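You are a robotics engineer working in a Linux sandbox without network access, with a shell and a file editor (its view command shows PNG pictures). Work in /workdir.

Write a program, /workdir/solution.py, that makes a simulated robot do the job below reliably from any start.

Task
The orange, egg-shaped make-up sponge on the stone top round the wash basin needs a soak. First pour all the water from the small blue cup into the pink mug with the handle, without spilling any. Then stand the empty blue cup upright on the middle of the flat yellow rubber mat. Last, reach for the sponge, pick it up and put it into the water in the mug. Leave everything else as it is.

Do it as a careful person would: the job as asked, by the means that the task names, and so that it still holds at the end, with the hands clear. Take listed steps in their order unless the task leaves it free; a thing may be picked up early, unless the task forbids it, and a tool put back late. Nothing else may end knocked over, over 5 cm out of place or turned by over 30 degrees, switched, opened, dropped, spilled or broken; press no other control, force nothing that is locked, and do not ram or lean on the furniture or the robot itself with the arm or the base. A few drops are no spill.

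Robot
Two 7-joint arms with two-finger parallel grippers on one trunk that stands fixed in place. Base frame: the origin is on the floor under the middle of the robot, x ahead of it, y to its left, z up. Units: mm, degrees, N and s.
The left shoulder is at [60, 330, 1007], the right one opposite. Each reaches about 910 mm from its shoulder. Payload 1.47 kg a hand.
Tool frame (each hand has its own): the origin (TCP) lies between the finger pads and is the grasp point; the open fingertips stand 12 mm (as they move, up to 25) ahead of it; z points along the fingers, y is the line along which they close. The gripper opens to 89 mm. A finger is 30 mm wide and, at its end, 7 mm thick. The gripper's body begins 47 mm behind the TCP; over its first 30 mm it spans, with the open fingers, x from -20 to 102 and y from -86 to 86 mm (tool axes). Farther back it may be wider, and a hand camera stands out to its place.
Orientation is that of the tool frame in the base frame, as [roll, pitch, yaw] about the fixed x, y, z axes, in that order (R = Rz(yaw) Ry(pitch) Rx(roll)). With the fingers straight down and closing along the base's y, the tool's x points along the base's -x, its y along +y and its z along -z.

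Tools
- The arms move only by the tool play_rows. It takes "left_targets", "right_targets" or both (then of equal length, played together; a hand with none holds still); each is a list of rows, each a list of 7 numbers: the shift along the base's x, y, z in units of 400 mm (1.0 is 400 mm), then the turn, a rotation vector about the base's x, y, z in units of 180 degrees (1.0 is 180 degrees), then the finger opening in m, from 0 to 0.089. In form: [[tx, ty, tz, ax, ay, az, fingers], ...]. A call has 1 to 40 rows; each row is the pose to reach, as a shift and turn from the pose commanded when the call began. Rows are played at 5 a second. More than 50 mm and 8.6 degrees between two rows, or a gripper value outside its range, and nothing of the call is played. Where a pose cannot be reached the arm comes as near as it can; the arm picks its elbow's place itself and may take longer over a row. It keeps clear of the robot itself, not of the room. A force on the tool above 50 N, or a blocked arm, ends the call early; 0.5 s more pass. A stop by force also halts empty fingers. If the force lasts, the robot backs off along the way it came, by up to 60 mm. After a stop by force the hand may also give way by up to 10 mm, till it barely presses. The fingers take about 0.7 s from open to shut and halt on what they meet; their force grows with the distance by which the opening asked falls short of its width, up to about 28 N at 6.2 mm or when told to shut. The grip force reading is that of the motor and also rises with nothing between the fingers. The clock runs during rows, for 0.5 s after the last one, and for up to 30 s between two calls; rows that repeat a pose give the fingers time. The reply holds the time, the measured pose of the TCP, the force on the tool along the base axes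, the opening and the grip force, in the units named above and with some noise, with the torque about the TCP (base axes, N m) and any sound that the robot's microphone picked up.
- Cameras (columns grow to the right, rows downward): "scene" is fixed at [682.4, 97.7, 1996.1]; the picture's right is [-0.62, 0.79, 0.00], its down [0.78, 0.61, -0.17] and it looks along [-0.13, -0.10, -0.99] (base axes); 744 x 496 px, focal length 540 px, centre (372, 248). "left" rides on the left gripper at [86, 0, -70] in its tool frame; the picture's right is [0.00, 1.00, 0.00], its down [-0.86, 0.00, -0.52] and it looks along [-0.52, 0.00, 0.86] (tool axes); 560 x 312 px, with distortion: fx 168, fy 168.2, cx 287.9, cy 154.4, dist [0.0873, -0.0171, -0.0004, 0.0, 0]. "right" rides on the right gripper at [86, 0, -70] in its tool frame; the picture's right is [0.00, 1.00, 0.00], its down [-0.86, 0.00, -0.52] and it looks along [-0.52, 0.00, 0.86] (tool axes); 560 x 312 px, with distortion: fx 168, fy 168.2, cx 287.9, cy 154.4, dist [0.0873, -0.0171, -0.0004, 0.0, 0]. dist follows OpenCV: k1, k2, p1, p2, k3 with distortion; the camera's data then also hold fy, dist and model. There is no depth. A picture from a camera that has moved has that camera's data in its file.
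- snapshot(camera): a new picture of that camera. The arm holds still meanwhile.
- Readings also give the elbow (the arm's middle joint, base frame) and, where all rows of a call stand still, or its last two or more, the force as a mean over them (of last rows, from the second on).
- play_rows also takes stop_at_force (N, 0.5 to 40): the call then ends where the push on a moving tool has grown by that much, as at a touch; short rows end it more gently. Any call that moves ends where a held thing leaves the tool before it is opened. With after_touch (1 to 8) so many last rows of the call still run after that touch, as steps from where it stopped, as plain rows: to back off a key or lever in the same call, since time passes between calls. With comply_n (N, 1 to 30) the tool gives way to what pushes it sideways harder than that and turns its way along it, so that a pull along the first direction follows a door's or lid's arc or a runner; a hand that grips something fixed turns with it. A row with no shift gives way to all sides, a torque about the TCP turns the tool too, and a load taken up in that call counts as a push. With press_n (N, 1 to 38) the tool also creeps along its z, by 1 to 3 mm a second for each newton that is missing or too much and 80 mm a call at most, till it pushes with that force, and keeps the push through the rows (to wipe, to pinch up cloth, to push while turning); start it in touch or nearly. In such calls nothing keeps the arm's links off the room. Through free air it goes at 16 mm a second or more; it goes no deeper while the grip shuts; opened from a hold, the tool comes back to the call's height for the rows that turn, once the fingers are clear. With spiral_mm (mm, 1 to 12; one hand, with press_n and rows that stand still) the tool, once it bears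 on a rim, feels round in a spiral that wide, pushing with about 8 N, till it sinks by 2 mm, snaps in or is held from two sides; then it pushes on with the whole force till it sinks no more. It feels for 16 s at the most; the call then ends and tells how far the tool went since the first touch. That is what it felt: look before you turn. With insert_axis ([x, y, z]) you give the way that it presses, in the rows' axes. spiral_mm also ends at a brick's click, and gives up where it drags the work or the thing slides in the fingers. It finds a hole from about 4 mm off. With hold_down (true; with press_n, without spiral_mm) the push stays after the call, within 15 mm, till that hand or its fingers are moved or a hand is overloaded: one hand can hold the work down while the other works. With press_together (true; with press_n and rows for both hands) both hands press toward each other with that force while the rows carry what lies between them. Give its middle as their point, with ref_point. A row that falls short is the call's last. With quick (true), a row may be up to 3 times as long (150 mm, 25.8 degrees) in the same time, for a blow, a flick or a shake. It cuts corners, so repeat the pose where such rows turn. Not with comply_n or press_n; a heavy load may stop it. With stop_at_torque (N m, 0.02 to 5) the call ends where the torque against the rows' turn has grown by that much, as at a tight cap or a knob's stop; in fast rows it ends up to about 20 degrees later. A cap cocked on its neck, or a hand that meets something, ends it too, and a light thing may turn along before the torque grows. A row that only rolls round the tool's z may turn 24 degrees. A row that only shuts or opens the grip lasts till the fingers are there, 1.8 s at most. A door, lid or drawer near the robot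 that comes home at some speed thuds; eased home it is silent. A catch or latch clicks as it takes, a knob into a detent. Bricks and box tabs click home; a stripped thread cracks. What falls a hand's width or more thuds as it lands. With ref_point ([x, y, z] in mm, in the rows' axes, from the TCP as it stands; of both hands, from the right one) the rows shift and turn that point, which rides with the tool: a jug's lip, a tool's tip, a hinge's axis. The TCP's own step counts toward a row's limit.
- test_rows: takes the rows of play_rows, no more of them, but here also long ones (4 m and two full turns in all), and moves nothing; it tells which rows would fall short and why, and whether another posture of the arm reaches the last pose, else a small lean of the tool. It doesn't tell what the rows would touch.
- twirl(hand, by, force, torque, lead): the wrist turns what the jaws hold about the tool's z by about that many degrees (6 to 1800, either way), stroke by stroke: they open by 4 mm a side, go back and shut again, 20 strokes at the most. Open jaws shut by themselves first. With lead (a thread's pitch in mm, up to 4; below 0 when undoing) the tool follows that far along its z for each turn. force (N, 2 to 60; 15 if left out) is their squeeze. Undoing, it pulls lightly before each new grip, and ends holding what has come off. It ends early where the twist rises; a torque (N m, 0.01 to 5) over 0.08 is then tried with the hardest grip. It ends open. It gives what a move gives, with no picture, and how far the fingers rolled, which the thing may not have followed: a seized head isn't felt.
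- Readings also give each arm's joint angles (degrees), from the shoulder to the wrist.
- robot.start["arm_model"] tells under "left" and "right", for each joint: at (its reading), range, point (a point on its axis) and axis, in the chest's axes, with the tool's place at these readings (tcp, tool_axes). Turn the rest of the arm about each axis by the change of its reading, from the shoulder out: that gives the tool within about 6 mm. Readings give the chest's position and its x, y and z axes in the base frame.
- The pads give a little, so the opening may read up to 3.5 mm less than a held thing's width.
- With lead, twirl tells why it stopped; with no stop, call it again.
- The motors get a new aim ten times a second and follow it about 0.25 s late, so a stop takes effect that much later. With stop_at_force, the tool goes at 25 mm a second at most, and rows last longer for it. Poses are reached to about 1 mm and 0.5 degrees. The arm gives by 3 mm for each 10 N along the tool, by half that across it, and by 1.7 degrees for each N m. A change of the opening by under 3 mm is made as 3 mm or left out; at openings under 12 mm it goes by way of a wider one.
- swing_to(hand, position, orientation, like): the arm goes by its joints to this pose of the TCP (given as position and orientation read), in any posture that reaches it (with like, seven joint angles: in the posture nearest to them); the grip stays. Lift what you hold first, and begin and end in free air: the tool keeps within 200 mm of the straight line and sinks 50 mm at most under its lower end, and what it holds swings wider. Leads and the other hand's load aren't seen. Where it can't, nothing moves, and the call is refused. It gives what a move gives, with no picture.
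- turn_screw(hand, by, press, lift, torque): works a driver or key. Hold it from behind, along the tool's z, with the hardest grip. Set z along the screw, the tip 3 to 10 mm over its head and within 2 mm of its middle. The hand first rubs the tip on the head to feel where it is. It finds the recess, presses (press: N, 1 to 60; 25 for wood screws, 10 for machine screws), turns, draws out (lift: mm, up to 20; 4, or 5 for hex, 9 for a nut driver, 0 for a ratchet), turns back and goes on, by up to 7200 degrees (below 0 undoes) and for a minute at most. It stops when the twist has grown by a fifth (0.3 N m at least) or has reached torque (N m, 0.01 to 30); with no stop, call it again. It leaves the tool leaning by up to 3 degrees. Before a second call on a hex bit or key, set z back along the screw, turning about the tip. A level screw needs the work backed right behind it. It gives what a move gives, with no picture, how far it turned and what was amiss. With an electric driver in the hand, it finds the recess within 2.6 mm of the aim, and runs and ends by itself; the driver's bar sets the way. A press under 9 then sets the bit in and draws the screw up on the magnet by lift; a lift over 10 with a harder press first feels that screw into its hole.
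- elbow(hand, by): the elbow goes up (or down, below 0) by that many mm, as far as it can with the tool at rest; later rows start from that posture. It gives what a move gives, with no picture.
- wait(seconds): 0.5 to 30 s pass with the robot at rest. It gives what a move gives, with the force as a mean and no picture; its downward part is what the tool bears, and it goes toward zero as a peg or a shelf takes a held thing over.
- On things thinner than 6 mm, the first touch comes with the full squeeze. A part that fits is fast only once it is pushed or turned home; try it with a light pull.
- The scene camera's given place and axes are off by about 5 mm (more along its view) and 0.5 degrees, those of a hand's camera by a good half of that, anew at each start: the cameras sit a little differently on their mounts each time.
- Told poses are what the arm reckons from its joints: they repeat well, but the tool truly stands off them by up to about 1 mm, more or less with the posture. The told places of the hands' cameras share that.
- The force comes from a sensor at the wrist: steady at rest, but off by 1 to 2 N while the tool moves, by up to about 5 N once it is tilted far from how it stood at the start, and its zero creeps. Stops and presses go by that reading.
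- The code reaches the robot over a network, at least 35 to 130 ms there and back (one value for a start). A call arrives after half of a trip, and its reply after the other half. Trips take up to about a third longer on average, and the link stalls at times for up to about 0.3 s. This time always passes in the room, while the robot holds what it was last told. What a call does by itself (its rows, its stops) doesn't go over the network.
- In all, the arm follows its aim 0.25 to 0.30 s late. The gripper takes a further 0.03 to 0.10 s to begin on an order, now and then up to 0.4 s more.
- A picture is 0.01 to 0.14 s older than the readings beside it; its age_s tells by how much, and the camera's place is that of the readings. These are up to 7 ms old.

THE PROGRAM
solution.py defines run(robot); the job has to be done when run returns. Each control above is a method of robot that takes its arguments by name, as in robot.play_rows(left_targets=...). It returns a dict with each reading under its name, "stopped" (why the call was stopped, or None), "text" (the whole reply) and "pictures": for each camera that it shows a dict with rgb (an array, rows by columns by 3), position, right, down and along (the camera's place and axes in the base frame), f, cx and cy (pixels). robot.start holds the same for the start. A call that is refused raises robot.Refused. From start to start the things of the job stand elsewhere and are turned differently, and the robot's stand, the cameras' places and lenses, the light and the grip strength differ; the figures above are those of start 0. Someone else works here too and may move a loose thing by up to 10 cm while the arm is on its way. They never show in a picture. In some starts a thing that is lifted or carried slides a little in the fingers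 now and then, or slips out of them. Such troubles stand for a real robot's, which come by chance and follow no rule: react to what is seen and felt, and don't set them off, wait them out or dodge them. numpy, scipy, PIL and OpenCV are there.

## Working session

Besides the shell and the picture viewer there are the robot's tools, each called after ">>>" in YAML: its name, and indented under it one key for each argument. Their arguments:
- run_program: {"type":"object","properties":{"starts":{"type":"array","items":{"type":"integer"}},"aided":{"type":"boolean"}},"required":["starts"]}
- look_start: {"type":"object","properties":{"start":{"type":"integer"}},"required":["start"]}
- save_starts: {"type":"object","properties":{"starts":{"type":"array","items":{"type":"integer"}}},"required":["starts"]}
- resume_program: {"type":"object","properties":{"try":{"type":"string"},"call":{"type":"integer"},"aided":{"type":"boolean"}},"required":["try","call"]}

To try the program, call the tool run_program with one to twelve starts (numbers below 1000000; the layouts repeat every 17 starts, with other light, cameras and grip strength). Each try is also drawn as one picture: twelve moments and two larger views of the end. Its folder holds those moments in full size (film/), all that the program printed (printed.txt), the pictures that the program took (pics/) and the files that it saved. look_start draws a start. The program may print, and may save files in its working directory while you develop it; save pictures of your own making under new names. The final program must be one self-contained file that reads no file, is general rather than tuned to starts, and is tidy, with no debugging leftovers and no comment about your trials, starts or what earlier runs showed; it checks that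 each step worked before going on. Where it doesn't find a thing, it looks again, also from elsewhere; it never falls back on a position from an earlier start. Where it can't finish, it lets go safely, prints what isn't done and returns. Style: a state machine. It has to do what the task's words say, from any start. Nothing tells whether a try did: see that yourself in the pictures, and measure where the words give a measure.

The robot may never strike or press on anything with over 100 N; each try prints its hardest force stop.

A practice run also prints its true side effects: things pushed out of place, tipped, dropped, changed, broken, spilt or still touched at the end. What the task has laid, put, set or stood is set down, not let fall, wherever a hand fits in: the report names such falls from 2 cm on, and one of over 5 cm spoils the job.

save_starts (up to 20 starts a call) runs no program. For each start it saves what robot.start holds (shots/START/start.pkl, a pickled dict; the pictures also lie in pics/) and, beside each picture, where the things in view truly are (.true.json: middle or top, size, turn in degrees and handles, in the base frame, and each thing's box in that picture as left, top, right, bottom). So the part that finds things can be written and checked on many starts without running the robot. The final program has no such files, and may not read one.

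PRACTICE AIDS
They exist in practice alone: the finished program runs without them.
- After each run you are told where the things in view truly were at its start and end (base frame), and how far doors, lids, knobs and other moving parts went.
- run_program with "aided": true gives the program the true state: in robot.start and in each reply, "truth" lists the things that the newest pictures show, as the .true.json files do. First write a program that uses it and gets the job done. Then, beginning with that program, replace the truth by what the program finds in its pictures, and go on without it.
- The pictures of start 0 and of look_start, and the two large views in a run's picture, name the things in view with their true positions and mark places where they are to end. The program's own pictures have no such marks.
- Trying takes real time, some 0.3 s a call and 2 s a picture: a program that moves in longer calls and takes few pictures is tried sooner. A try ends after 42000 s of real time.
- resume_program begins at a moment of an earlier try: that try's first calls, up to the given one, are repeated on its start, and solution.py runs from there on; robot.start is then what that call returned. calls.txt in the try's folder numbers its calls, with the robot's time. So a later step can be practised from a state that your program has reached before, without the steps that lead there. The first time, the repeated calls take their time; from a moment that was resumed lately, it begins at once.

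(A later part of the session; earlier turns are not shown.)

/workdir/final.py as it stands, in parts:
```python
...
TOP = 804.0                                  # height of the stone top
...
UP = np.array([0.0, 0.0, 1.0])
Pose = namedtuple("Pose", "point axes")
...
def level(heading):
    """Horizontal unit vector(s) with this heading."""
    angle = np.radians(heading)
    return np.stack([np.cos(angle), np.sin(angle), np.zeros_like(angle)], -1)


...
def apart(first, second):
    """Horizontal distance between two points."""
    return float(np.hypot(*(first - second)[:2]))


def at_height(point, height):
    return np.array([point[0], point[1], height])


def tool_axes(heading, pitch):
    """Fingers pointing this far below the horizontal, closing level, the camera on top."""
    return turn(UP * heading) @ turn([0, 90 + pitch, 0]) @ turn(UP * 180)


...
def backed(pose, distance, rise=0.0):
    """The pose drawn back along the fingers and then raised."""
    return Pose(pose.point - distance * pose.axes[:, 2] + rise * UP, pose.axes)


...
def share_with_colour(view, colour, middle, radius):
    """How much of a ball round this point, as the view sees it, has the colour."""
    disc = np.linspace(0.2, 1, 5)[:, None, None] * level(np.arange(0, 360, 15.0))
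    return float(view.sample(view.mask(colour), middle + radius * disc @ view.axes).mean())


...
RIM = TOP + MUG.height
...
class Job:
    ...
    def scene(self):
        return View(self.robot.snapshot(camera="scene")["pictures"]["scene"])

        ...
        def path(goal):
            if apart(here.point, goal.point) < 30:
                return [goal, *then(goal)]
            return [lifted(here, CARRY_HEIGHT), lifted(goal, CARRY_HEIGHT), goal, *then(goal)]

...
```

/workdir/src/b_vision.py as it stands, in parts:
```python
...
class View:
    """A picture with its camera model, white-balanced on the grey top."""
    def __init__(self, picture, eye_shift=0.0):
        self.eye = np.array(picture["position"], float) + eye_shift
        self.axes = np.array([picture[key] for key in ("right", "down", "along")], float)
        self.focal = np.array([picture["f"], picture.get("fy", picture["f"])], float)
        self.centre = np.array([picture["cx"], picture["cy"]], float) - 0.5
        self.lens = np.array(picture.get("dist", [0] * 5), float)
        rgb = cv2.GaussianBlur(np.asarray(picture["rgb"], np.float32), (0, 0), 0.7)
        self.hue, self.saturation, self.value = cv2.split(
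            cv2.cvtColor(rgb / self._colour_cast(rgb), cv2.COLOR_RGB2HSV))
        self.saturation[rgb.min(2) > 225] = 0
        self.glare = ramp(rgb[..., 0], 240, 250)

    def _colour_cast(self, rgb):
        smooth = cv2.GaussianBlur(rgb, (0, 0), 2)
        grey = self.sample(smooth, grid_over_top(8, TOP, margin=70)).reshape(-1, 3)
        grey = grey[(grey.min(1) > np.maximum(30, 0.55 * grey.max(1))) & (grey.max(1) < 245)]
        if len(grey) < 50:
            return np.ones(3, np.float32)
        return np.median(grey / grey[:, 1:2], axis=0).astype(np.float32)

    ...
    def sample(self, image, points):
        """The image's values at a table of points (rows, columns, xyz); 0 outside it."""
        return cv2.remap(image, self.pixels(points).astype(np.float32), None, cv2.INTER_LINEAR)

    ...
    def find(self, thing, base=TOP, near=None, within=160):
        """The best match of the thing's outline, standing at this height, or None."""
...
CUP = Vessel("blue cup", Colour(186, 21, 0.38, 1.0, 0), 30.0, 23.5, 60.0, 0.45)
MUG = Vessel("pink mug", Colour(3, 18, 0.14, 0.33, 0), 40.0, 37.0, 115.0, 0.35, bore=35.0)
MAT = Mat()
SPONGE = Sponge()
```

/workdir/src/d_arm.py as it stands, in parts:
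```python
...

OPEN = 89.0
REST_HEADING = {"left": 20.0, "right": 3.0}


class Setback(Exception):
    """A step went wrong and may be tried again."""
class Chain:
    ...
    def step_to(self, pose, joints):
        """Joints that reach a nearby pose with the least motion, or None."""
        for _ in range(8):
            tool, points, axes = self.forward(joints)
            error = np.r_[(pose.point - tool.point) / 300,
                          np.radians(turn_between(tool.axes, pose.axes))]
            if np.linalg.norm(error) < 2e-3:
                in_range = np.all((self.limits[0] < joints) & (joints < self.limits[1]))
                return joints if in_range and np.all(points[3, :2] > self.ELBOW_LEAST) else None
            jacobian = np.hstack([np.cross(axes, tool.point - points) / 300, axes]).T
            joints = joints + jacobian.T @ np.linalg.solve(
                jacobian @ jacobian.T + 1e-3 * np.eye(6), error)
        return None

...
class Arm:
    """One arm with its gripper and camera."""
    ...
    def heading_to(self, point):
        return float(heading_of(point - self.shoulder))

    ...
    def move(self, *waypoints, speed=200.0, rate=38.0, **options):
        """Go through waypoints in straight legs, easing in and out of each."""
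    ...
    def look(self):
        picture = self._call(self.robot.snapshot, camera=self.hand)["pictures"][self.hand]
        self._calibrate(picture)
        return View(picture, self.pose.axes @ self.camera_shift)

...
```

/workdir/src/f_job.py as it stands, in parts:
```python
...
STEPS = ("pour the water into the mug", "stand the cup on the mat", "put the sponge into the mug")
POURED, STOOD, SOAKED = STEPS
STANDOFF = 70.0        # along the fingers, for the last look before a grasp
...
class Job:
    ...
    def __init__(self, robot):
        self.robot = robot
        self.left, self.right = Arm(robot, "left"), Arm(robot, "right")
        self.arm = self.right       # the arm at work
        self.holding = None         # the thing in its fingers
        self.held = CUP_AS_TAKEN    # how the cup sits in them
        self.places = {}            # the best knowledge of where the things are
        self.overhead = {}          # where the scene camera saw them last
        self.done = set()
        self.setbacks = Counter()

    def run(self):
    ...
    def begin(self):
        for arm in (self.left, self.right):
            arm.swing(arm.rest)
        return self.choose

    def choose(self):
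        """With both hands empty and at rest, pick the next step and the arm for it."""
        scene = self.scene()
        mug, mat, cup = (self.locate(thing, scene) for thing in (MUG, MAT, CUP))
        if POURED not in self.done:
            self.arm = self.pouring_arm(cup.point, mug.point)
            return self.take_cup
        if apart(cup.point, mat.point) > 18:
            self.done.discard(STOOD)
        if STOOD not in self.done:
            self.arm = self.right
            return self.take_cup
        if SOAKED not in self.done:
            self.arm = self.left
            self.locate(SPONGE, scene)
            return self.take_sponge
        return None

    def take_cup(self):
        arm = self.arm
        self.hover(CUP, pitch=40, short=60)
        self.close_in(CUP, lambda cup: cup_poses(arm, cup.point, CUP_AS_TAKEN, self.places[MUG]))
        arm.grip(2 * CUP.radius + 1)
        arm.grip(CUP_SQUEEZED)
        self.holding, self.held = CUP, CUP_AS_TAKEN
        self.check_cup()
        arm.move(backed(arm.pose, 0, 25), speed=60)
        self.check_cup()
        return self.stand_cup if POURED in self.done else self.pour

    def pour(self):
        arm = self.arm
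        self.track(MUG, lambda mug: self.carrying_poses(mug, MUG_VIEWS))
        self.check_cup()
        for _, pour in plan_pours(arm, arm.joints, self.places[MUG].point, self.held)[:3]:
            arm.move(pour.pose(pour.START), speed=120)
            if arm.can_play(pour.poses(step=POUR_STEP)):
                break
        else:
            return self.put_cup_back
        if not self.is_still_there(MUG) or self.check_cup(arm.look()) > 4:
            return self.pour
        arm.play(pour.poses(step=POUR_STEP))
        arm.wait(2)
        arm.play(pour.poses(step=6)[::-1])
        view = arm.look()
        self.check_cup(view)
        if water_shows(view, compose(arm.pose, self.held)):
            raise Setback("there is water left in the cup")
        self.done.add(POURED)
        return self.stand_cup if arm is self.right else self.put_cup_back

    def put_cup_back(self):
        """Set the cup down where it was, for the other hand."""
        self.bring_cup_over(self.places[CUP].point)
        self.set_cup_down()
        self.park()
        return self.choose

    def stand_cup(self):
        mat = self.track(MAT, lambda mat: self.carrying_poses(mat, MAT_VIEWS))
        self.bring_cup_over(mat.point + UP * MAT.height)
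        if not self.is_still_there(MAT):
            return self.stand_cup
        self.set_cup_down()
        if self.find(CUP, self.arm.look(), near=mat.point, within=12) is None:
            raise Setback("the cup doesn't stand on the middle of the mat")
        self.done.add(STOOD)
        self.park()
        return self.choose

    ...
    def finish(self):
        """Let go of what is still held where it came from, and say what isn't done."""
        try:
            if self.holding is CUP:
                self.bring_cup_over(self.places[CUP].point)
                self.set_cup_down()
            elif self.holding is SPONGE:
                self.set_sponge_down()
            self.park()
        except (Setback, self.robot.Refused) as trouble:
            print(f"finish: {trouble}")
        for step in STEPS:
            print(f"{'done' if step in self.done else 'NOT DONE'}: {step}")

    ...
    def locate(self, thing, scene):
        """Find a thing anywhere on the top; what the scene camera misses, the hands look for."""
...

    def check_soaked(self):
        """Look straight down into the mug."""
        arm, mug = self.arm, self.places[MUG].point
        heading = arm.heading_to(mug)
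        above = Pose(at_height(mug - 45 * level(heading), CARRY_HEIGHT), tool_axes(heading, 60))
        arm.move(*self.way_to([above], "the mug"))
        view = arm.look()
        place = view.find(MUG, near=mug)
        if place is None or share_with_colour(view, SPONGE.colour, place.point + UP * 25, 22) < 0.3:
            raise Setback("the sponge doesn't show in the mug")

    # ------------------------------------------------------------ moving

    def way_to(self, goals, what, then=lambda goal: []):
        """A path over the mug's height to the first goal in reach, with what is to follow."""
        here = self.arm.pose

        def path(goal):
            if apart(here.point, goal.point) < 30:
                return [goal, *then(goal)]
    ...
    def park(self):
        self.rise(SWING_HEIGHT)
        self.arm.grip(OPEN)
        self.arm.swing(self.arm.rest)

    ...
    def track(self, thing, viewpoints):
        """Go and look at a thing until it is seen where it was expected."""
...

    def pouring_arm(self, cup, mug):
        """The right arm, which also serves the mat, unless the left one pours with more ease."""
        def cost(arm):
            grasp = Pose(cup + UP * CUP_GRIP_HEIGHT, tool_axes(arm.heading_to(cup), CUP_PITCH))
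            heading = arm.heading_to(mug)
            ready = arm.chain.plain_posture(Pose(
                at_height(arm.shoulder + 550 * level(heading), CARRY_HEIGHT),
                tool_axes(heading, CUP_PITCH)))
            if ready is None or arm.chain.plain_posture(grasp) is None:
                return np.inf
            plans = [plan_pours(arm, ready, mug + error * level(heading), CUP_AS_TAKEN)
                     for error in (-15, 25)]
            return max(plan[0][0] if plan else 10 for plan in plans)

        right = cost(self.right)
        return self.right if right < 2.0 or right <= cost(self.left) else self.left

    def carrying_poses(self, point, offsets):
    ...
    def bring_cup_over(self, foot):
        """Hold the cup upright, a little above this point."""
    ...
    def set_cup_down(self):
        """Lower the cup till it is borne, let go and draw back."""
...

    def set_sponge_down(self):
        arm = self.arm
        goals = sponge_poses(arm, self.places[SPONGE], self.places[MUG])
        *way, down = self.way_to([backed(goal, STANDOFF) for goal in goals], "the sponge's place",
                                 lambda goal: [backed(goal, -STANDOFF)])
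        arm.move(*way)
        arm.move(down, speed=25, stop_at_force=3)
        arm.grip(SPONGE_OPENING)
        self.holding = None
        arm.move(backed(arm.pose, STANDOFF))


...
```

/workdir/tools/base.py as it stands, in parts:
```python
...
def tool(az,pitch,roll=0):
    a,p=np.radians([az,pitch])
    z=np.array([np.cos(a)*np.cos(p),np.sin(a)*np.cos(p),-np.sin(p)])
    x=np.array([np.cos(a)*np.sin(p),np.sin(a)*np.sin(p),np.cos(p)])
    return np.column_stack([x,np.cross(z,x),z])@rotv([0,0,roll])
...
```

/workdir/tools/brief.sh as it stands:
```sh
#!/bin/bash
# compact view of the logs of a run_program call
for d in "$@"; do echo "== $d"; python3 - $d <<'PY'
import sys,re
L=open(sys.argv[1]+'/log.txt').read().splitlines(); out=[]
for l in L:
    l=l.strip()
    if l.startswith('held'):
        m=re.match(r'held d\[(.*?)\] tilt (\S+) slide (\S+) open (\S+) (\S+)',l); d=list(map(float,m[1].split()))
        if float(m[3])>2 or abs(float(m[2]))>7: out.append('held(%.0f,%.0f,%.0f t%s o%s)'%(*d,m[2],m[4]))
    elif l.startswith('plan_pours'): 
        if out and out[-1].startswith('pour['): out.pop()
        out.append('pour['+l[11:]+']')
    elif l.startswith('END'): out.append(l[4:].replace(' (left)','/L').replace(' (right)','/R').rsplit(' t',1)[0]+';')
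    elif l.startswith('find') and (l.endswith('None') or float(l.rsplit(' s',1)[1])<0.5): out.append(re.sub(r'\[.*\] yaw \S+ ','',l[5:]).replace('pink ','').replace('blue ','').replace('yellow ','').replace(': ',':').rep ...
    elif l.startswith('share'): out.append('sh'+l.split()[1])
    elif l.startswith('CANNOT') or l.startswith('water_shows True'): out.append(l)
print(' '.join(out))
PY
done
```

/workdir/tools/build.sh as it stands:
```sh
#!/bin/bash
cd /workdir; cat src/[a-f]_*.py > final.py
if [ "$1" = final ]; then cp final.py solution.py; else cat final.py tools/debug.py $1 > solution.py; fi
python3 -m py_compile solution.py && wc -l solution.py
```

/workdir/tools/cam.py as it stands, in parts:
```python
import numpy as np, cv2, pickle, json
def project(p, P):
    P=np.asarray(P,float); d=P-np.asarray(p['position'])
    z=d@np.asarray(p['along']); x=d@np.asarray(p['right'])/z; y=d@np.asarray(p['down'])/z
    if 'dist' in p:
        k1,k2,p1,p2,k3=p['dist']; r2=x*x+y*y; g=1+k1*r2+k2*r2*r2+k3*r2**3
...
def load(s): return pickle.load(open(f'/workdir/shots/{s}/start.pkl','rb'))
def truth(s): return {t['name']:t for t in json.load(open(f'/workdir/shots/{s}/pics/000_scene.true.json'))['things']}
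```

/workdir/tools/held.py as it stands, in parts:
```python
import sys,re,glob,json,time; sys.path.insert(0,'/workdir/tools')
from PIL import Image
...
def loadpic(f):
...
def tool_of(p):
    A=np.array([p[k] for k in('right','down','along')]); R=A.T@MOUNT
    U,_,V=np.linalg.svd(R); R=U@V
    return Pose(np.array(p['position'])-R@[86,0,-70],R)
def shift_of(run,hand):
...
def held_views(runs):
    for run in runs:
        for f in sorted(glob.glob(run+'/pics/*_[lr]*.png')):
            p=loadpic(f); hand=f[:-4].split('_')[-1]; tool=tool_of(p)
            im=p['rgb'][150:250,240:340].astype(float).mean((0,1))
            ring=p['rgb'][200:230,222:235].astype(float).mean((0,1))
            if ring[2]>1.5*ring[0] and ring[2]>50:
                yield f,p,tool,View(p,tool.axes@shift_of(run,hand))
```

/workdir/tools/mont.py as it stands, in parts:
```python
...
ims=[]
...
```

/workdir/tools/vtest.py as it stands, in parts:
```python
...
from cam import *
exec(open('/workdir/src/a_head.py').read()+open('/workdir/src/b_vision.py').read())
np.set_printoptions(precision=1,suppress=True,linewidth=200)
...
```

>>> run_program:
  starts: [207,182,183,184,185,186,192,193]

```text
start 207: the program ran to its end; ended at 172 s after 99 calls; force stops 0; side effects: none; picture: runs/016_start207/film.png
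truly, at the start (base frame, mm): dosing cup middle [727.0, -378.0, 834.0], turned 81.0 degrees; pink tooth mug middle [551.0, -92.0, 862.0], turned 76.0 degrees; silicone soap mat middle [590.0, -400.0, 806.0], turned -90.0 degrees; make-up sponge middle [780.0, 348.0, 821.0]
truly, at the end (base frame, mm): dosing cup middle [586.0, -399.0, 838.0], turned 77.0 degrees; pink tooth mug middle [551.0, -92.0, 862.0], turned 76.0 degrees; silicone soap mat middle [590.0, -400.0, 806.0], turned -90.0 degrees; make-up sponge middle [555.0, -120.0, 829.0]; face mask sachet middle [572.0, -578.0, 878.0], turned -180.0 degrees; face mask sachet middle [575.0, -587.0, 879.0], turned -180.0 degrees; serum cap middle [665.0, -560.0, 937.0], turned -65.0 degrees; face towel middle [675.0, -454.0, 1428.0], its own corners [[567.0, -542.0, 1338.0], [788.0, -380.0, 1352.0], [778.0, -376.0, 1303.0], [567.0, -535.0, 1317.0]], 9% lying open
truly, parts that move: switch box cover turns from 0 (shut) to 120 (open) degrees: -0 at the start, -0 to -0 on the way, -0 at the end; basin tap lever turns from 0 (shut) to 25 (open) degrees: -0 at the start, -0 to -0 on the way, -0 at the end
soak: the sponge doesn't show in the mug
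take_sponge: the left arm can't reach the sponge
take_sponge: the left arm can't reach the sponge
take_sponge: the left arm can't reach the sponge
take_sponge: the left arm can't reach the sponge
take_sponge: the left arm can't reach the sponge
done: pour the water into the mug
done: stand the cup on the mat
NOT DONE: put the sponge into the mug

start 182: the program ran to its end; ended at 141 s after 87 calls; force stops 0; side effects: none; picture: runs/016_start182/film.png
truly, at the start (base frame, mm): dosing cup middle [564.0, -111.0, 834.0], turned -59.0 degrees; pink tooth mug middle [572.0, 290.0, 862.0], turned -143.0 degrees; silicone soap mat middle [590.0, -300.0, 806.0], turned -90.0 degrees; make-up sponge middle [706.0, 287.0, 821.0]
truly, at the end (base frame, mm): dosing cup middle [586.0, -301.0, 838.0], turned -79.0 degrees; pink tooth mug middle [572.0, 290.0, 862.0], turned -143.0 degrees; silicone soap mat middle [590.0, -300.0, 806.0], turned -90.0 degrees; make-up sponge middle [585.0, 301.0, 827.0]; switch box cover middle [685.0, -454.0, 1219.0], turned to -0.0 degrees (shut 0.0, open 120.0); face mask sachet middle [572.0, -478.0, 878.0], turned 180.0 degrees; face mask sachet middle [575.0, -487.0, 879.0], turned 180.0 degrees; serum cap middle [665.0, -460.0, 937.0], turned -65.0 degrees; serum bottle middle [665.0, -460.0, 871.0], turned -65.0 degrees; hair oil cap middle [732.0, -473.0, 954.0], turned -80.0 degrees; face towel middle [675.0, -354.0, 1428.0], its own corners [[567.0, -442.0, 1338.0], [788.0, -280.0, 1352.0], [778.0, -276.0, 1303.0], [567.0, -435.0, 1317.0]], 9% lying open; heat lamp plug middle [790.0, -488.0, 1081.0], turned 180.0 degrees; eye drop box middle [710.0, -427.0, 835.0], turned -65.0 degrees
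truly, parts that move: switch box cover turns from 0 (shut) to 120 (open) degrees: -0 at the start, -0 to -0 on the way, -0 at the end; vanity left door turns from 0 (shut) to 100 (open) degrees: 0 at the start, 0 to 0 on the way, 0 at the end; basin tap lever turns from 0 (shut) to 25 (open) degrees: -0 at the start, -0 to -0 on the way, -0 at the end
done: pour the water into the mug
done: stand the cup on the mat
done: put the sponge into the mug

start 183: the program ran to its end; ended at 189 s after 119 calls; force stops 0; side effects: none; picture: runs/016_start183/film.png
truly, at the start (base frame, mm): dosing cup middle [559.0, -73.0, 834.0], turned 25.0 degrees; pink tooth mug middle [714.0, 194.0, 862.0], turned 122.0 degrees; silicone soap mat middle [590.0, -400.0, 806.0], turned -90.0 degrees; make-up sponge middle [761.0, 351.0, 821.0]
truly, at the end (base frame, mm): dosing cup middle [586.0, -401.0, 838.0], turned -4.0 degrees; pink tooth mug middle [714.0, 194.0, 862.0], turned 122.0 degrees; silicone soap mat middle [590.0, -400.0, 806.0], turned -90.0 degrees; make-up sponge middle [726.0, 180.0, 828.0]; face mask sachet middle [572.0, -578.0, 878.0], turned 180.0 degrees; serum cap middle [665.0, -560.0, 937.0], turned -65.0 degrees; face towel middle [675.0, -454.0, 1428.0], its own corners [[567.0, -542.0, 1338.0], [788.0, -380.0, 1352.0], [778.0, -376.0, 1303.0], [567.0, -535.0, 1317.0]], 9% lying open
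truly, parts that move: switch box cover turns from 0 (shut) to 120 (open) degrees: -0 at the start, -0 to -0 on the way, -0 at the end; vanity left door turns from 0 (shut) to 100 (open) degrees: 0 at the start, 0 to 0 on the way, 0 at the end; basin tap lever turns from 0 (shut) to 25 (open) degrees: -0 at the start, -0 to -0 on the way, -0 at the end
soak: the left arm can't reach the mug
take_sponge: the left arm can't reach the sponge
take_sponge: the left arm can't reach the sponge
take_sponge: the left arm can't reach the sponge
take_sponge: the left arm can't reach the sponge
take_sponge: the left arm can't reach the sponge
done: pour the water into the mug
done: stand the cup on the mat
NOT DONE: put the sponge into the mug

start 184: the program ran to its end; ended at 121 s after 73 calls; force stops 0; side effects: none; picture: runs/016_start184/film.png
truly, at the start (base frame, mm): dosing cup middle [579.0, -199.0, 834.0], turned 140.0 degrees; pink tooth mug middle [562.0, 103.0, 862.0], turned 73.0 degrees; silicone soap mat middle [590.0, -350.0, 806.0], turned -90.0 degrees; make-up sponge middle [722.0, 326.0, 821.0]; face towel middle [675.0, -404.0, 1428.0], its own corners [[567.0, -492.0, 1338.0], [788.0, -330.0, 1352.0], [778.0, -326.0, 1303.0], [567.0, -485.0, 1317.0]], 9% lying open
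truly, at the end (base frame, mm): dosing cup middle [588.0, -349.0, 838.0], turned 124.0 degrees; pink tooth mug middle [562.0, 103.0, 862.0], turned 73.0 degrees; silicone soap mat middle [590.0, -350.0, 806.0], turned -90.0 degrees; make-up sponge middle [563.0, 80.0, 829.0]; face mask sachet middle [572.0, -528.0, 878.0], turned 180.0 degrees; face towel middle [675.0, -404.0, 1428.0], its own corners [[567.0, -492.0, 1338.0], [788.0, -330.0, 1352.0], [778.0, -326.0, 1303.0], [567.0, -485.0, 1317.0]], 9% lying open
truly, parts that move: switch box cover turns from 0 (shut) to 120 (open) degrees: -0 at the start, -0 to -0 on the way, -0 at the end; basin tap lever turns from 0 (shut) to 25 (open) degrees: -0 at the start, -0 to -0 on the way, -0 at the end
done: pour the water into the mug
done: stand the cup on the mat
done: put the sponge into the mug

start 185: the program ran to its end; ended at 120 s after 73 calls; force stops 0; side effects: none; picture: runs/016_start185/film.png
truly, at the start (base frame, mm): dosing cup middle [571.0, -172.0, 834.0], turned -106.0 degrees; pink tooth mug middle [594.0, 224.0, 862.0], turned 71.0 degrees; silicone soap mat middle [576.0, -410.0, 806.0], turned 175.0 degrees; make-up sponge middle [733.0, 286.0, 821.0]
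truly, at the end (base frame, mm): dosing cup middle [575.0, -409.0, 838.0], turned -132.0 degrees; pink tooth mug middle [594.0, 223.0, 862.0], turned 71.0 degrees; silicone soap mat middle [576.0, -410.0, 806.0], turned 175.0 degrees; make-up sponge middle [584.0, 194.0, 828.0]; face mask sachet middle [572.0, -578.0, 878.0], turned 180.0 degrees; face mask sachet middle [575.0, -587.0, 879.0], turned 180.0 degrees; serum cap middle [665.0, -560.0, 937.0], turned -65.0 degrees; face towel middle [675.0, -454.0, 1428.0], its own corners [[567.0, -542.0, 1338.0], [788.0, -380.0, 1352.0], [778.0, -376.0, 1303.0], [567.0, -535.0, 1317.0]], 9% lying open
truly, parts that move: switch box cover turns from 0 (shut) to 120 (open) degrees: -0 at the start, -0 to -0 on the way, -0 at the end; vanity left door turns from 0 (shut) to 100 (open) degrees: 0 at the start, 0 to 0 on the way, 0 at the end; basin tap lever turns from 0 (shut) to 25 (open) degrees: -0 at the start, -0 to -0 on the way, -0 at the end
done: pour the water into the mug
done: stand the cup on the mat
done: put the sponge into the mug

start 186: the program ran to its end; ended at 113 s after 73 calls; force stops 0; side effects: none; picture: runs/016_start186/film.png
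truly, at the start (base frame, mm): dosing cup middle [572.0, 11.0, 834.0], turned 61.0 degrees; pink tooth mug middle [559.0, 176.0, 862.0], turned -166.0 degrees; silicone soap mat middle [590.0, -300.0, 806.0], turned -90.0 degrees; make-up sponge middle [702.0, 318.0, 821.0]
truly, at the end (base frame, mm): dosing cup middle [583.0, -302.0, 838.0], turned 39.0 degrees; pink tooth mug middle [559.0, 176.0, 862.0], turned -166.0 degrees; silicone soap mat middle [590.0, -300.0, 806.0], turned -90.0 degrees; make-up sponge middle [574.0, 181.0, 828.0]; face mask sachet middle [572.0, -478.0, 878.0], turned -180.0 degrees; face mask sachet middle [575.0, -487.0, 879.0], turned -180.0 degrees; face towel middle [675.0, -354.0, 1428.0], its own corners [[567.0, -442.0, 1338.0], [788.0, -280.0, 1352.0], [778.0, -276.0, 1303.0], [567.0, -435.0, 1317.0]], 9% lying open
truly, parts that move: switch box cover turns from 0 (shut) to 120 (open) degrees: -0 at the start, -0 to -0 on the way, -0 at the end; vanity left door turns from 0 (shut) to 100 (open) degrees: 0 at the start, 0 to 0 on the way, 0 at the end; basin tap lever turns from 0 (shut) to 25 (open) degrees: -0 at the start, -0 to -0 on the way, -0 at the end
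done: pour the water into the mug
done: stand the cup on the mat
done: put the sponge into the mug

start 192: the program ran to its end; ended at 107 s after 66 calls; force stops 0; side effects: none; picture: runs/016_start192/film.png
truly, at the start (base frame, mm): dosing cup middle [551.0, -85.0, 834.0], turned 135.0 degrees; pink tooth mug middle [632.0, 190.0, 862.0], turned -164.0 degrees; silicone soap mat middle [594.0, -302.0, 806.0], turned -2.0 degrees; make-up sponge middle [795.0, 294.0, 821.0]
truly, at the end (base frame, mm): dosing cup middle [592.0, -303.0, 838.0], turned 96.0 degrees; pink tooth mug middle [632.0, 190.0, 862.0], turned -164.0 degrees; silicone soap mat middle [594.0, -302.0, 806.0], turned -2.0 degrees; make-up sponge middle [657.0, 197.0, 828.0]; face mask sachet middle [572.0, -528.0, 878.0], turned 180.0 degrees; face mask sachet middle [575.0, -537.0, 879.0], turned 180.0 degrees; serum bottle middle [665.0, -510.0, 871.0], turned -65.0 degrees
truly, parts that move: switch box cover turns from 0 (shut) to 120 (open) degrees: -0 at the start, -0 to -0 on the way, -0 at the end; vanity left door turns from 0 (shut) to 100 (open) degrees: 0 at the start, 0 to 0 on the way, 0 at the end; basin tap lever turns from 0 (shut) to 25 (open) degrees: -0 at the start, -0 to -0 on the way, -0 at the end
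done: pour the water into the mug
done: stand the cup on the mat
done: put the sponge into the mug

start 193: the program ran to its end; ended at 100 s after 66 calls; force stops 0; side effects: none; picture: runs/016_start193/film.png
truly, at the start (base frame, mm): dosing cup middle [557.0, -45.0, 834.0], turned 116.0 degrees; pink tooth mug middle [578.0, 104.0, 862.0], turned -11.0 degrees; silicone soap mat middle [573.0, -308.0, 806.0], turned -119.0 degrees; make-up sponge middle [669.0, 223.0, 821.0]
truly, at the end (base frame, mm): dosing cup middle [569.0, -308.0, 838.0], turned 85.0 degrees; pink tooth mug middle [578.0, 104.0, 862.0], turned -11.0 degrees; silicone soap mat middle [573.0, -308.0, 806.0], turned -119.0 degrees; make-up sponge middle [564.0, 109.0, 830.0]; switch box cover middle [685.0, -504.0, 1219.0], turned to -0.0 degrees (shut 0.0, open 120.0); face mask sachet middle [572.0, -528.0, 878.0], turned 180.0 degrees; face towel middle [675.0, -404.0, 1428.0], its own corners [[567.0, -492.0, 1338.0], [788.0, -330.0, 1352.0], [778.0, -326.0, 1303.0], [567.0, -485.0, 1317.0]], 9% lying open; hair oil cap middle [732.0, -523.0, 954.0], turned -80.0 degrees
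truly, parts that move: switch box cover turns from 0 (shut) to 120 (open) degrees: -0 at the start, -0 to -0 on the way, -0 at the end; vanity left door turns from 0 (shut) to 100 (open) degrees: 0 at the start, 0 to 0 on the way, 0 at the end; basin tap lever turns from 0 (shut) to 25 (open) degrees: -0 at the start, -0 to -0 on the way, -0 at the end
done: pour the water into the mug
done: stand the cup on the mat
done: put the sponge into the mug
```

```bash
cd /workdir; tools/brief.sh runs/016_*
```

```text
== runs/016_start182
begin/R; pour[20: 1.30 h-4 -28 -0.3] choose/L; take_cup/L; held(3,0,2 t0.0 o56.2) pour[41: 1.14 h-33 -28 -0.4] pour/L; put_cup_back/L; choose/R; take_cup/R; stand_cup/R; choose/L; sh1.00 take_sponge/L; sh1.00 sh0.08 sh0.90 soak/L; choose/L;
== runs/016_start183
begin/R; pour[44: 1.38 h-3 -28 -0.6] choose/L; take_cup/L; pour[40: 1.38 h-3 -28 -0.5] mug-scene:s0.49 held(3,-1,3 t2.0 o53.5) pour/L; put_cup_back/L; choose/R; take_cup/R; stand_cup/R; choose/L; sh1.00 take_sponge/L; sh0.99 sh0.00 recover/L; begin/L; choose/L; recover/L; begin/L; choose/L; recover/L; begin/L; choose/L; recover/L; begin/L; choose/L; recover/L; begin/L; choose/L;
== runs/016_start184
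begin/R; pour[34: 1.40 h50 -28 -0.6] choose/R; take_cup/R; pour[27: 1.36 h50 -28 -0.6] pour/R; stand_cup/R; choose/L; sh1.00 take_sponge/L; sh1.00 sh1.00 sh0.15 sh0.78 soak/L; choose/L;
== runs/016_start185
begin/R; pour[34: 1.46 h35 -40 -0.2] choose/R; take_cup/R; pour[59: 0.88 h75 28 0.3] mug-scene:s0.49 pour/R; stand_cup/R; choose/L; sh1.00 take_sponge/L; mug-hand:s0.35 sh0.99 sh0.98 sh0.06 sh0.73 soak/L; choose/L;
== runs/016_start186
begin/R; pour[36: 1.45 h34 40 0.5] choose/R; take_cup/R; pour[51: 1.37 h55 28 0.3] mug-scene:s0.43 held(2,1,-7 t0.0 o55.6) pour/R; pour[49: 1.41 h35 28 0.5] mug-scene:s0.48 held(3,-0,-4 t0.0 o54.8) pour/R; held(5,1,-1 t-4.0 o54.4) stand_cup/R; choose/L; sh1.00 take_sponge/L; sh1.00 sh0.09 sh0.88 soak/L; choose/L;
== runs/016_start192
begin/R; pour[16: 1.52 h41 40 0.5] choose/R; take_cup/R; held(-1,1,7 t2.0 o53.7) pour[54: 0.96 h12 -28 -0.4] held(-2,0,11 t2.0 o52.9) pour/R; stand_cup/R; choose/L; sh1.00 take_sponge/L; sh1.00 sh0.04 sh0.89 soak/L; choose/L;
== runs/016_start193
begin/R; pour[40: 1.37 h52 -28 -0.6] choose/R; take_cup/R; pour[35: 1.37 h51 -28 -0.6] pour/R; stand_cup/R; choose/L; sh1.00 take_sponge/L; sh1.00 sh0.19 sh0.88 soak/L; choose/L;
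== runs/016_start207
begin/R; pour[14: 1.38 h24 28 0.2] choose/R; take_cup/R; pour[30: 1.27 h14 -28 -0.0] pour/R; stand_cup/R; choose/L; sh1.00 take_sponge/L; sh1.00 sh0.22 mug-hand:None recover/L; begin/L; choose/L; recover/L; begin/L; choose/L; recover/L; begin/L; choose/L; recover/L; begin/L; choose/L; recover/L; begin/L; choose/L;
```

```bash
cd /workdir; for s in 207 185 183; do ls runs/016_start$s/pics | grep "left.png" | tr '\n' ' '; echo; done; grep -h "mug hand" runs/016*/log.txt | awk '{printf "%s ",$NF}'; grep -A12 "END take_sponge" runs/016_start183/log.txt | cut -c1-120
```

```text
000_left.png 050_left.png 054_left.png 056_left.png 060_left.png 063_left.png 064_left.png 073_left.png 075_left.png 083_left.png 091_left.png 099_left.png 107_left.png 115_left.png 
000_left.png 050_left.png 054_left.png 056_left.png 060_left.png 062_left.png 063_left.png 073_left.png 081_left.png 084_left.png 
000_left.png 007_left.png 009_left.png 011_left.png 015_left.png 017_left.png 020_left.png 021_left.png 025_left.png 031_left.png 032_left.png 035_left.png 076_left.png 080_left.png 082_left.png 086_left.png 088_left.png 089_left.png 098_left.png 106_left.png 115_left.png 123_left.png 131_left.png 139_left.png 
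s0.70 s0.68 s0.63 s0.76 s0.74 s0.83 s0.59 s0.77 s0.60 s0.35 s0.74 s0.75 s0.75 s0.65 s0.57 s0.79 s0.71 s0.70 s0.79 s0.65 s0.67 s0.71 s0.56 None END take_sponge (left) t115
   move t119 [715.  176.  987.7] q[11 48  5 43 -4 89  1] 
   find pink mug hand: [725.2 176.7] yaw 0 s0.74
   share_with_colour 0.99
   move t121 [725.1 177.3 968.3] q[11 52  5 40 -4 88  1] 
   move t126 [725.2 176.5 907.4] q[10 49  5 54 -4 77  1] 
   grip 39 -> 38.9 0.1N at [725.2 176.5 907.4] F[0.1, -0.3, 0.2]
   grip 24 -> 24.0 0.1N at [725.2 176.5 907.4] F[0.0, -0.3, 0.2]
   move t132 [725.  176.7 967.4] q[11 52  5 40 -4 88  1] 
   share_with_colour 0.00
   move t135 [685.8 186.  999.6] q[10 37  6 60 -3 83  2] 
   grip 89 -> 88.8 0.1N at [685.9 185.9 999.9] F[0.0, -0.2, 0.3]
END recover (left) t139
```

```bash
cd /workdir; python3 tools/mont.py view/a.png 3 1.4 crop=140,30,440,312 runs/016_start207/pics/0{63,73,75}_left.png runs/016_start185/pics/0{62,81,84}_left.png
```

```text
(no output)
```

View /workdir/view/a.png

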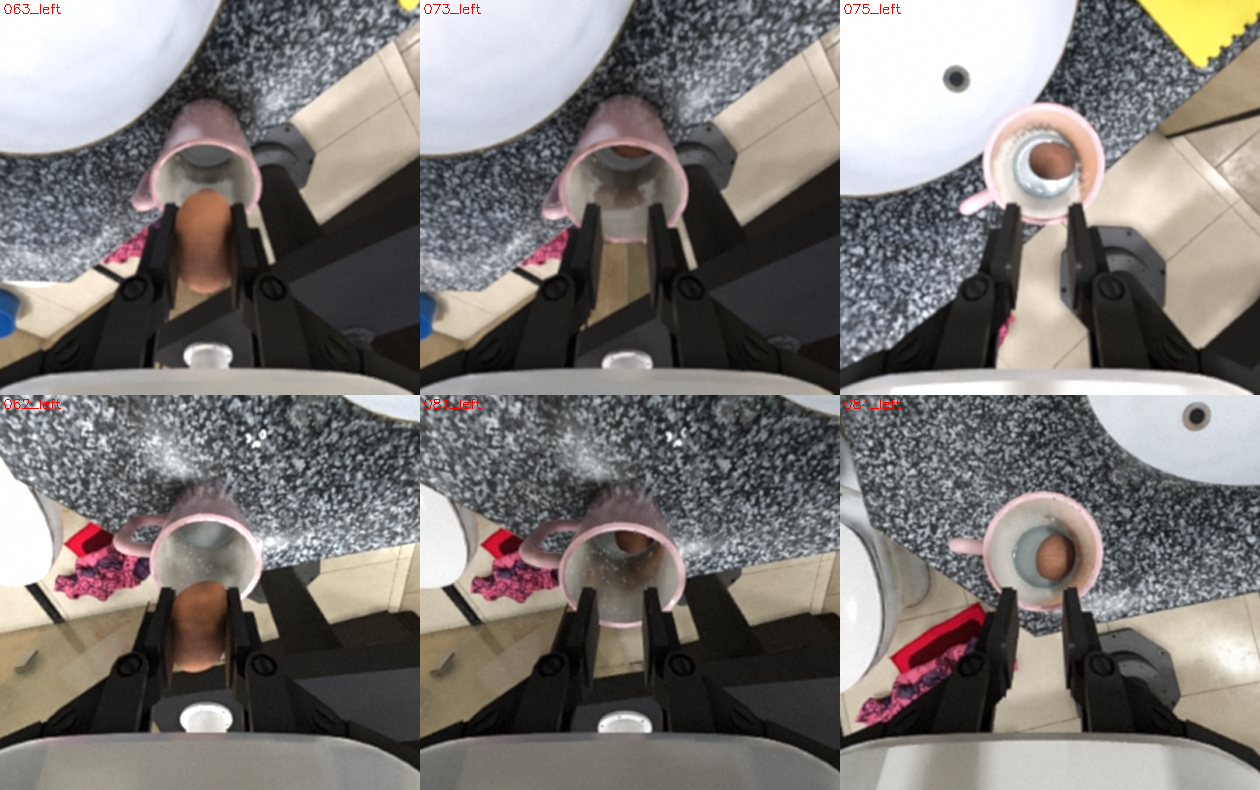

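```bash
cd /workdir; cat > tools/mugset.py <<'EOF'
import sys; sys.path.insert(0,'/workdir/tools')
from held import *
import cam
def true_mug(run):
    t=cam.truth(int(run.split('start')[-1])%17)['pink tooth mug']; return at_height(np.array(t['centre'])-19.5*level(t['yaw']),TOP)
def mug_pics(runs):
    for run in runs:
        m=true_mug(run); last=None
        for f in sorted(glob.glob(run+'/pics/*_[lr]*.png')):
            p=json.load(open(f[:-4]+'.json')); eye=np.array(p['position']); tool=tool_of(p)
            if last is not None and np.linalg.norm(eye-last)<3: continue
            d=apart(tool.point,m)
            if 955<tool.point[2]<1000 and (d<60 and tool.axes[2,2]<-.7 or 120<d<145 and tool.axes[2,2]>-.5):
                last=eye; yield f,loadpic(f),tool.axes@shift_of(run,f[:-4].split('_')[-1]),m
def test(items,mk):
    R=[]
    for f,p,sh,m in items:
        pl=mk(p,sh).find(MUG,near=m)
        R.append((0,99,f) if pl is None else (pl.score,apart(pl.point,m),f))
    s=np.array([r[0] for r in R]); e=np.array([r[1] for r in R])
    print(len(R),'score pct',np.percentile(s,[0,5,10,25,50]).round(2).tolist(),'err pct',np.percentile(e,[50,90,95,100]))
    print('  low:',*['%s %.2f'%(r[2][9:17]+r[2][22:26],r[0]) for r in sorted(R)[:6]])
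    print('  off:',*['%s %.1f'%(r[2][9:17]+r[2][22:26],r[1]) for r in sorted(R,key=lambda r:-r[1])[:5]])
EOF
cat > /tmp/t8.py <<'EOF'
import sys; sys.path.insert(0,'/workdir/tools')
from mugset import *
items=list(mug_pics(sorted(glob.glob('runs/01[3-6]*'))))
MUG.least_score=.15
test(items,View)
for f,p,sh,m in items:
    if any(k in f for k in('207/pics/075','185/pics/062','185/pics/081','207/pics/063')):
        v=View(p,sh); P=(m+UP*115+37.5*level(np.arange(0,360,30.)))[None]
        print(f,v._colour_cast(p['rgb'].astype(np.float32)).round(2).tolist()); 
        print(np.c_[v.sample(p['rgb'],P)[0],v.sample(v.hue,P)[0],100*v.sample(v.saturation,P)[0]].round().astype(int).T)
EOF
python3 /tmp/t8.py
```

```text
71 score pct [0.35, 0.54, 0.58, 0.63, 0.68] err pct [1.4 2.3 3.1 4. ]
  low: start185/062 0.35 start207/075 0.36 start175/020 0.45 start181/077 0.52 start207/063 0.56 start180/020 0.56
  off: start207/075 4.0 start179/078 3.3 start176/130 3.3 start176/142 3.1 start176/140 3.0
runs/016_start185/pics/062_left.png [0.9700000286102295, 1.0, 1.0299999713897705]
[[255 218 221 202  25 127 116  44 255 255 255 255]
 [231 182 183 170  24  80  74  36 251 235 241 246]
 [238 181 186 171  23  54  51  38 252 236 245 248]
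 [359   7   4   6  28  20  21   4  17   9   8  10]
 [ 14  22  21  20  18  60  59  17   0   1   0   0]]
runs/016_start207/pics/063_left.png [0.9700000286102295, 1.0, 1.0499999523162842]
[[199 219 215  29 159 148  30 181 170 199 200 197]
 [168 194 189  26 104  97  30 150 141 165 161 158]
 [169 193 188  27  76  73  28 152 148 165 164 159]
 [ 10  16  15  11  21  20  43   9   2  11   6   9]
 [ 22  19  19  17  56  54  14  23  20  24  24  26]]
runs/016_start207/pics/075_left.png [0.9599999785423279, 1.0, 1.059999942779541]
[[254 250 245 254 214 238 250 254 248 247 255 255]
 [238 224 224 235 181 200 225 231 226 215 237 246]
 [241 224 223 236 185 206 228 235 234 223 246 251]
 [ 17  16  20  18  10   8  14  15   8   8  10  18]
 [  0  10   8   1  22  21  17   0   9  18   1   0]]
```

```bash
cd /workdir; cat > /tmp/t8.py <<'EOF'
import sys; sys.path.insert(0,'/workdir/tools')
from mugset import *
items=list(mug_pics(sorted(glob.glob('runs/01[3-6]*'))))
scenes=[(f,loadpic(f),0,true_mug(f.split('/pics')[0])) for f in sorted(glob.glob('runs/01[3-6]*/pics/000_scene.png'))]
MUG.least_score=.15
def variant(k,boost):
    def mk(p,sh):
        v=View(p,sh); rgb=cv2.GaussianBlur(np.asarray(p['rgb'],np.float32),(0,0),.7)
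        s=cv2.cvtColor(rgb/v._colour_cast(rgb),cv2.COLOR_RGB2HSV)[...,1]
        lo=rgb.min(2); raw=np.ptp(rgb,axis=2)/255
        v.saturation=np.where(lo>215,np.minimum(s*boost,k*raw),s).astype(np.float32); return v
    return mk
for k,b in ((2,1),(3,1.5)):
    print(k,b); test(items,variant(k,b))
test(scenes,View); test(scenes,variant(3,1.5))
EOF
python3 /tmp/t8.py
```

```text
2 1
71 score pct [0.4, 0.57, 0.59, 0.64, 0.68] err pct [1.3 2.3 2.8 3.3]
  low: start185/062 0.40 start175/020 0.45 start180/020 0.54 start207/063 0.56 start186/083 0.57 start171/089 0.58
  off: start179/078 3.3 start176/130 3.3 start176/142 3.1 start176/140 3.0 start181/020 2.7
3 1.5
71 score pct [0.47, 0.57, 0.6, 0.64, 0.69] err pct [1.4 2.3 2.9 3.3]
  low: start175/020 0.47 start185/062 0.50 start207/063 0.56 start186/083 0.57 start171/089 0.58 start180/065 0.59
  off: start179/078 3.3 start176/130 3.3 start176/142 3.1 start176/140 3.0 start181/020 2.7
21 score pct [0.51, 0.55, 0.62, 0.75, 0.84] err pct [ 7.3 12.9 13.1 15.8]
  low: start181/000 0.51 start178/000 0.55 start170/000 0.62 start190/000 0.73 start185/000 0.73 start183/000 0.75
  off: start175/000 15.8 start172/000 13.1 start176/000 12.9 start180/000 10.0 start183/000 9.8
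21 score pct [0.63, 0.64, 0.67, 0.75, 0.84] err pct [ 7.3 12.9 13.1 15.8]
  low: start181/000 0.63 start170/000 0.64 start178/000 0.67 start190/000 0.73 start185/000 0.73 start183/000 0.75
  off: start175/000 15.8 start172/000 13.1 start176/000 12.9 start180/000 10.0 start183/000 9.8
```

```bash
cd /workdir; python3 - <<'EOF'
def sub(f,a,b):
    s=open(f).read(); assert s.count(a)==1,(f,a,s.count(a)); open(f,'w').write(s.replace(a,b))
sub('src/b_vision.py','''        self.saturation[rgb.min(2) > 225] = 0
''','''        self.saturation = np.where(       # overexposure pales tints and leaves white no cast
            rgb.min(2) > 215, np.minimum(1.5 * self.saturation, np.ptp(rgb, axis=2) / 85),
            self.saturation)
''')
EOF
tools/build.sh; cat > /tmp/t9.py <<'EOF'
import sys; sys.path.insert(0,'/workdir/tools')
from mugset import *
for run in sorted(glob.glob('runs/01[3-6]*')):
    fs=sorted(glob.glob(run+'/pics/*scene.png')); o=[]
    for f in (fs[0],fs[-1]):
        v=View(loadpic(f)); m=v.find(MUG)
        if m: o+= ['%.2f'%share_with_colour(v,SPONGE.colour,m.point+UP*MUG.height,30)]
    sp=v.find(SPONGE); 
    L=[np.array(list(map(float,x.split()))) for x in re.findall(r'find sponge \w+: \[(.*?)\]',open(run+'/log.txt').read())][:4]
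    t=cam.truth(int(run.split('start')[-1])%17)['make-up sponge']['centre']
    print(run[5:],*o,sp and m and '%.0f %.2f'%(apart(sp.point,m.point),sp.score),[int(np.hypot(*(x-t[:2]))) for x in L])
EOF
python3 /tmp/t9.py
```

```text
1126 solution.py
013_start170 0.00 0.62 11 0.88 [4, 0, 1, 1]
013_start171 0.00 0.17 860 0.66 [8, 1, 0, 1]
014_start172 0.00 0.44 None [15, 0, 1, 2]
014_start173 0.00 0.00 518 0.94 []
014_start174 0.00 0.68 667 0.74 [5, 0, 1, 1]
014_start175 0.02 0.49 9 1.00 [15, 1, 1, 1]
014_start176 0.00 0.59 None [12, 3, 2, 2]
015_start177 0.00 0.59 9 0.98 [7, 1, 0, 1]
015_start178 0.00 0.52 6 0.60 [6, 0, 1, 1]
015_start179 0.00 0.26 569 0.88 [9, 0, 0, 1]
015_start180 0.00 0.20 None [11, 0, 2, 2]
015_start181 0.00 0.75 None [8, 1, 2, 4]
015_start190 0.00 0.00 512 0.96 []
016_start182 0.00 0.64 4 0.99 [7, 1, 1, 3]
016_start183 0.00 0.40 9 0.59 [11, 1, 1, 0]
016_start184 0.00 0.18 None [5, 0, 1, 1]
016_start185 0.00 0.21 None [4, 1, 1, 1]
016_start186 0.00 0.51 None [5, 2, 1, 2]
016_start192 0.00 0.66 8 1.00 [4, 1, 1, 0]
016_start193 0.00 0.52 62 0.58 [6, 0, 2, 1]
016_start207 0.00 0.37 16 0.78 [8, 1, 2, 4]
```

```bash
cd /workdir; python3 - <<'EOF'
def sub(f,a,b):
    s=open(f).read(); assert s.count(a)==1,(f,a,s.count(a)); open(f,'w').write(s.replace(a,b))
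# limits never exclude the posture that the arm is already in
sub('src/d_arm.py','''        """Joints that reach a nearby pose with the least motion, or None."""
''','''        """Joints that reach a nearby pose with the least motion, or None."""
        low, high = np.minimum(self.limits[0], joints - 0.01), np.maximum(self.limits[1], joints + 0.01)
''')
sub('src/d_arm.py','np.all((self.limits[0] < joints) & (joints < self.limits[1]))','np.all((low < joints) & (joints < high))')
s=open('src/f_job.py').read()
i=s.index('    def check_soaked'); j=s.index('    # ------------------------------------------------------------ moving')
s=s[:i]+'''    def sponge_is_in_mug(self, view):
        mouth = at_height(self.places[MUG].point, RIM)
        return share_with_colour(view, SPONGE.colour, mouth, MUG.bore - 8) > 0.12

    def check_soaked(self):
        """Look straight down into the mug."""
        arm, eye = self.arm, at_height(self.places[MUG].point, RIM + 155)
        turns = [tool_axes(arm.heading_to(eye), pitch) for pitch in (60, 45, 30)]
        arm.move(*self.way_to([Pose(eye - axes @ CAMERA, axes) for axes in turns], "the mug"))
        if not self.sponge_is_in_mug(arm.look()):
            raise Setback("the sponge doesn't show in the mug")

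'''+s[j:]
open('src/f_job.py','w').write(s)
sub('src/d_arm.py','''OPEN = 89.0
''','''OPEN = 89.0
CAMERA = np.array([86.0, 0.0, -70.0])   # of a hand, in its tool frame
''')
sub('src/f_job.py','''            self.arm = self.right
            return self.take_cup
        if SOAKED not in self.done:
            self.arm = self.left
            self.locate(SPONGE, scene)
            return self.take_sponge
        return None
''','''            self.arm = self.nearer_arm(mat.point)
            return self.take_cup
        if SOAKED in self.done or self.sponge_is_in_mug(scene):
            self.done.add(SOAKED)
            return None
        self.arm = self.nearer_arm(self.locate(SPONGE, scene).point, mug.point)
        return self.take_sponge
''')
sub('src/f_job.py','self.pouring_arm(cup.point, mug.point)','self.pouring_arm(cup.point, mug.point, mat.point)')
sub('src/f_job.py','''        return self.stand_cup if arm is self.right else self.put_cup_back
''','''        return self.stand_cup
''')
sub('src/f_job.py','''        mat = self.track(MAT, lambda''','''        if self.arm is not self.nearer_arm(self.places[MAT].point):
            return self.put_cup_back
        mat = self.track(MAT, lambda''')
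sub('src/f_job.py','''    def pouring_arm(self, cup, mug):
        """The right arm, which also serves the mat, unless the left one pours with more ease."""
''','''    def nearer_arm(self, *points):
        return min(self.arms, key=lambda arm: max(apart(arm.shoulder, point) for point in points))

    def pouring_arm(self, cup, mug, mat):
        """The arm that serves the mat if it pours with ease, or else the one that pours better."""
''')
sub('src/f_job.py','''        right = cost(self.right)
        return self.right if right < 1.8 or right <= cost(self.left) else self.left
'''.replace('1.8','2.0'),'''        arm = self.nearer_arm(mat)
        return arm if cost(arm) < 2.0 else min(self.arms, key=cost)
''')
sub('src/f_job.py','''        self.left, self.right = Arm(robot, "left"), Arm(robot, "right")
''','''        self.arms = self.left, self.right = Arm(robot, "left"), Arm(robot, "right")
''')
sub('src/f_job.py','for arm in (self.left, self.right):','for arm in self.arms:')
sub('src/f_job.py','''            if self.holding is CUP:
                self.bring_cup_over(self.places[CUP].point)
                self.set_cup_down()
            elif self.holding is SPONGE:
                self.set_sponge_down()
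            self.park()
''','''            if self.holding is CUP:
                self.put_cup_back()
            elif self.holding is SPONGE:
                self.put_sponge_back()
            elif len(self.done) < len(STEPS):
                self.park()
''')
sub('src/f_job.py','def set_sponge_down','def put_sponge_back')
sub('src/f_job.py','''        self.holding = None
        arm.move(backed(arm.pose, STANDOFF))
''','''        self.holding = None
        arm.move(backed(arm.pose, STANDOFF))
        self.park()
''')
EOF
tools/build.sh
```

```text
1135 solution.py
```

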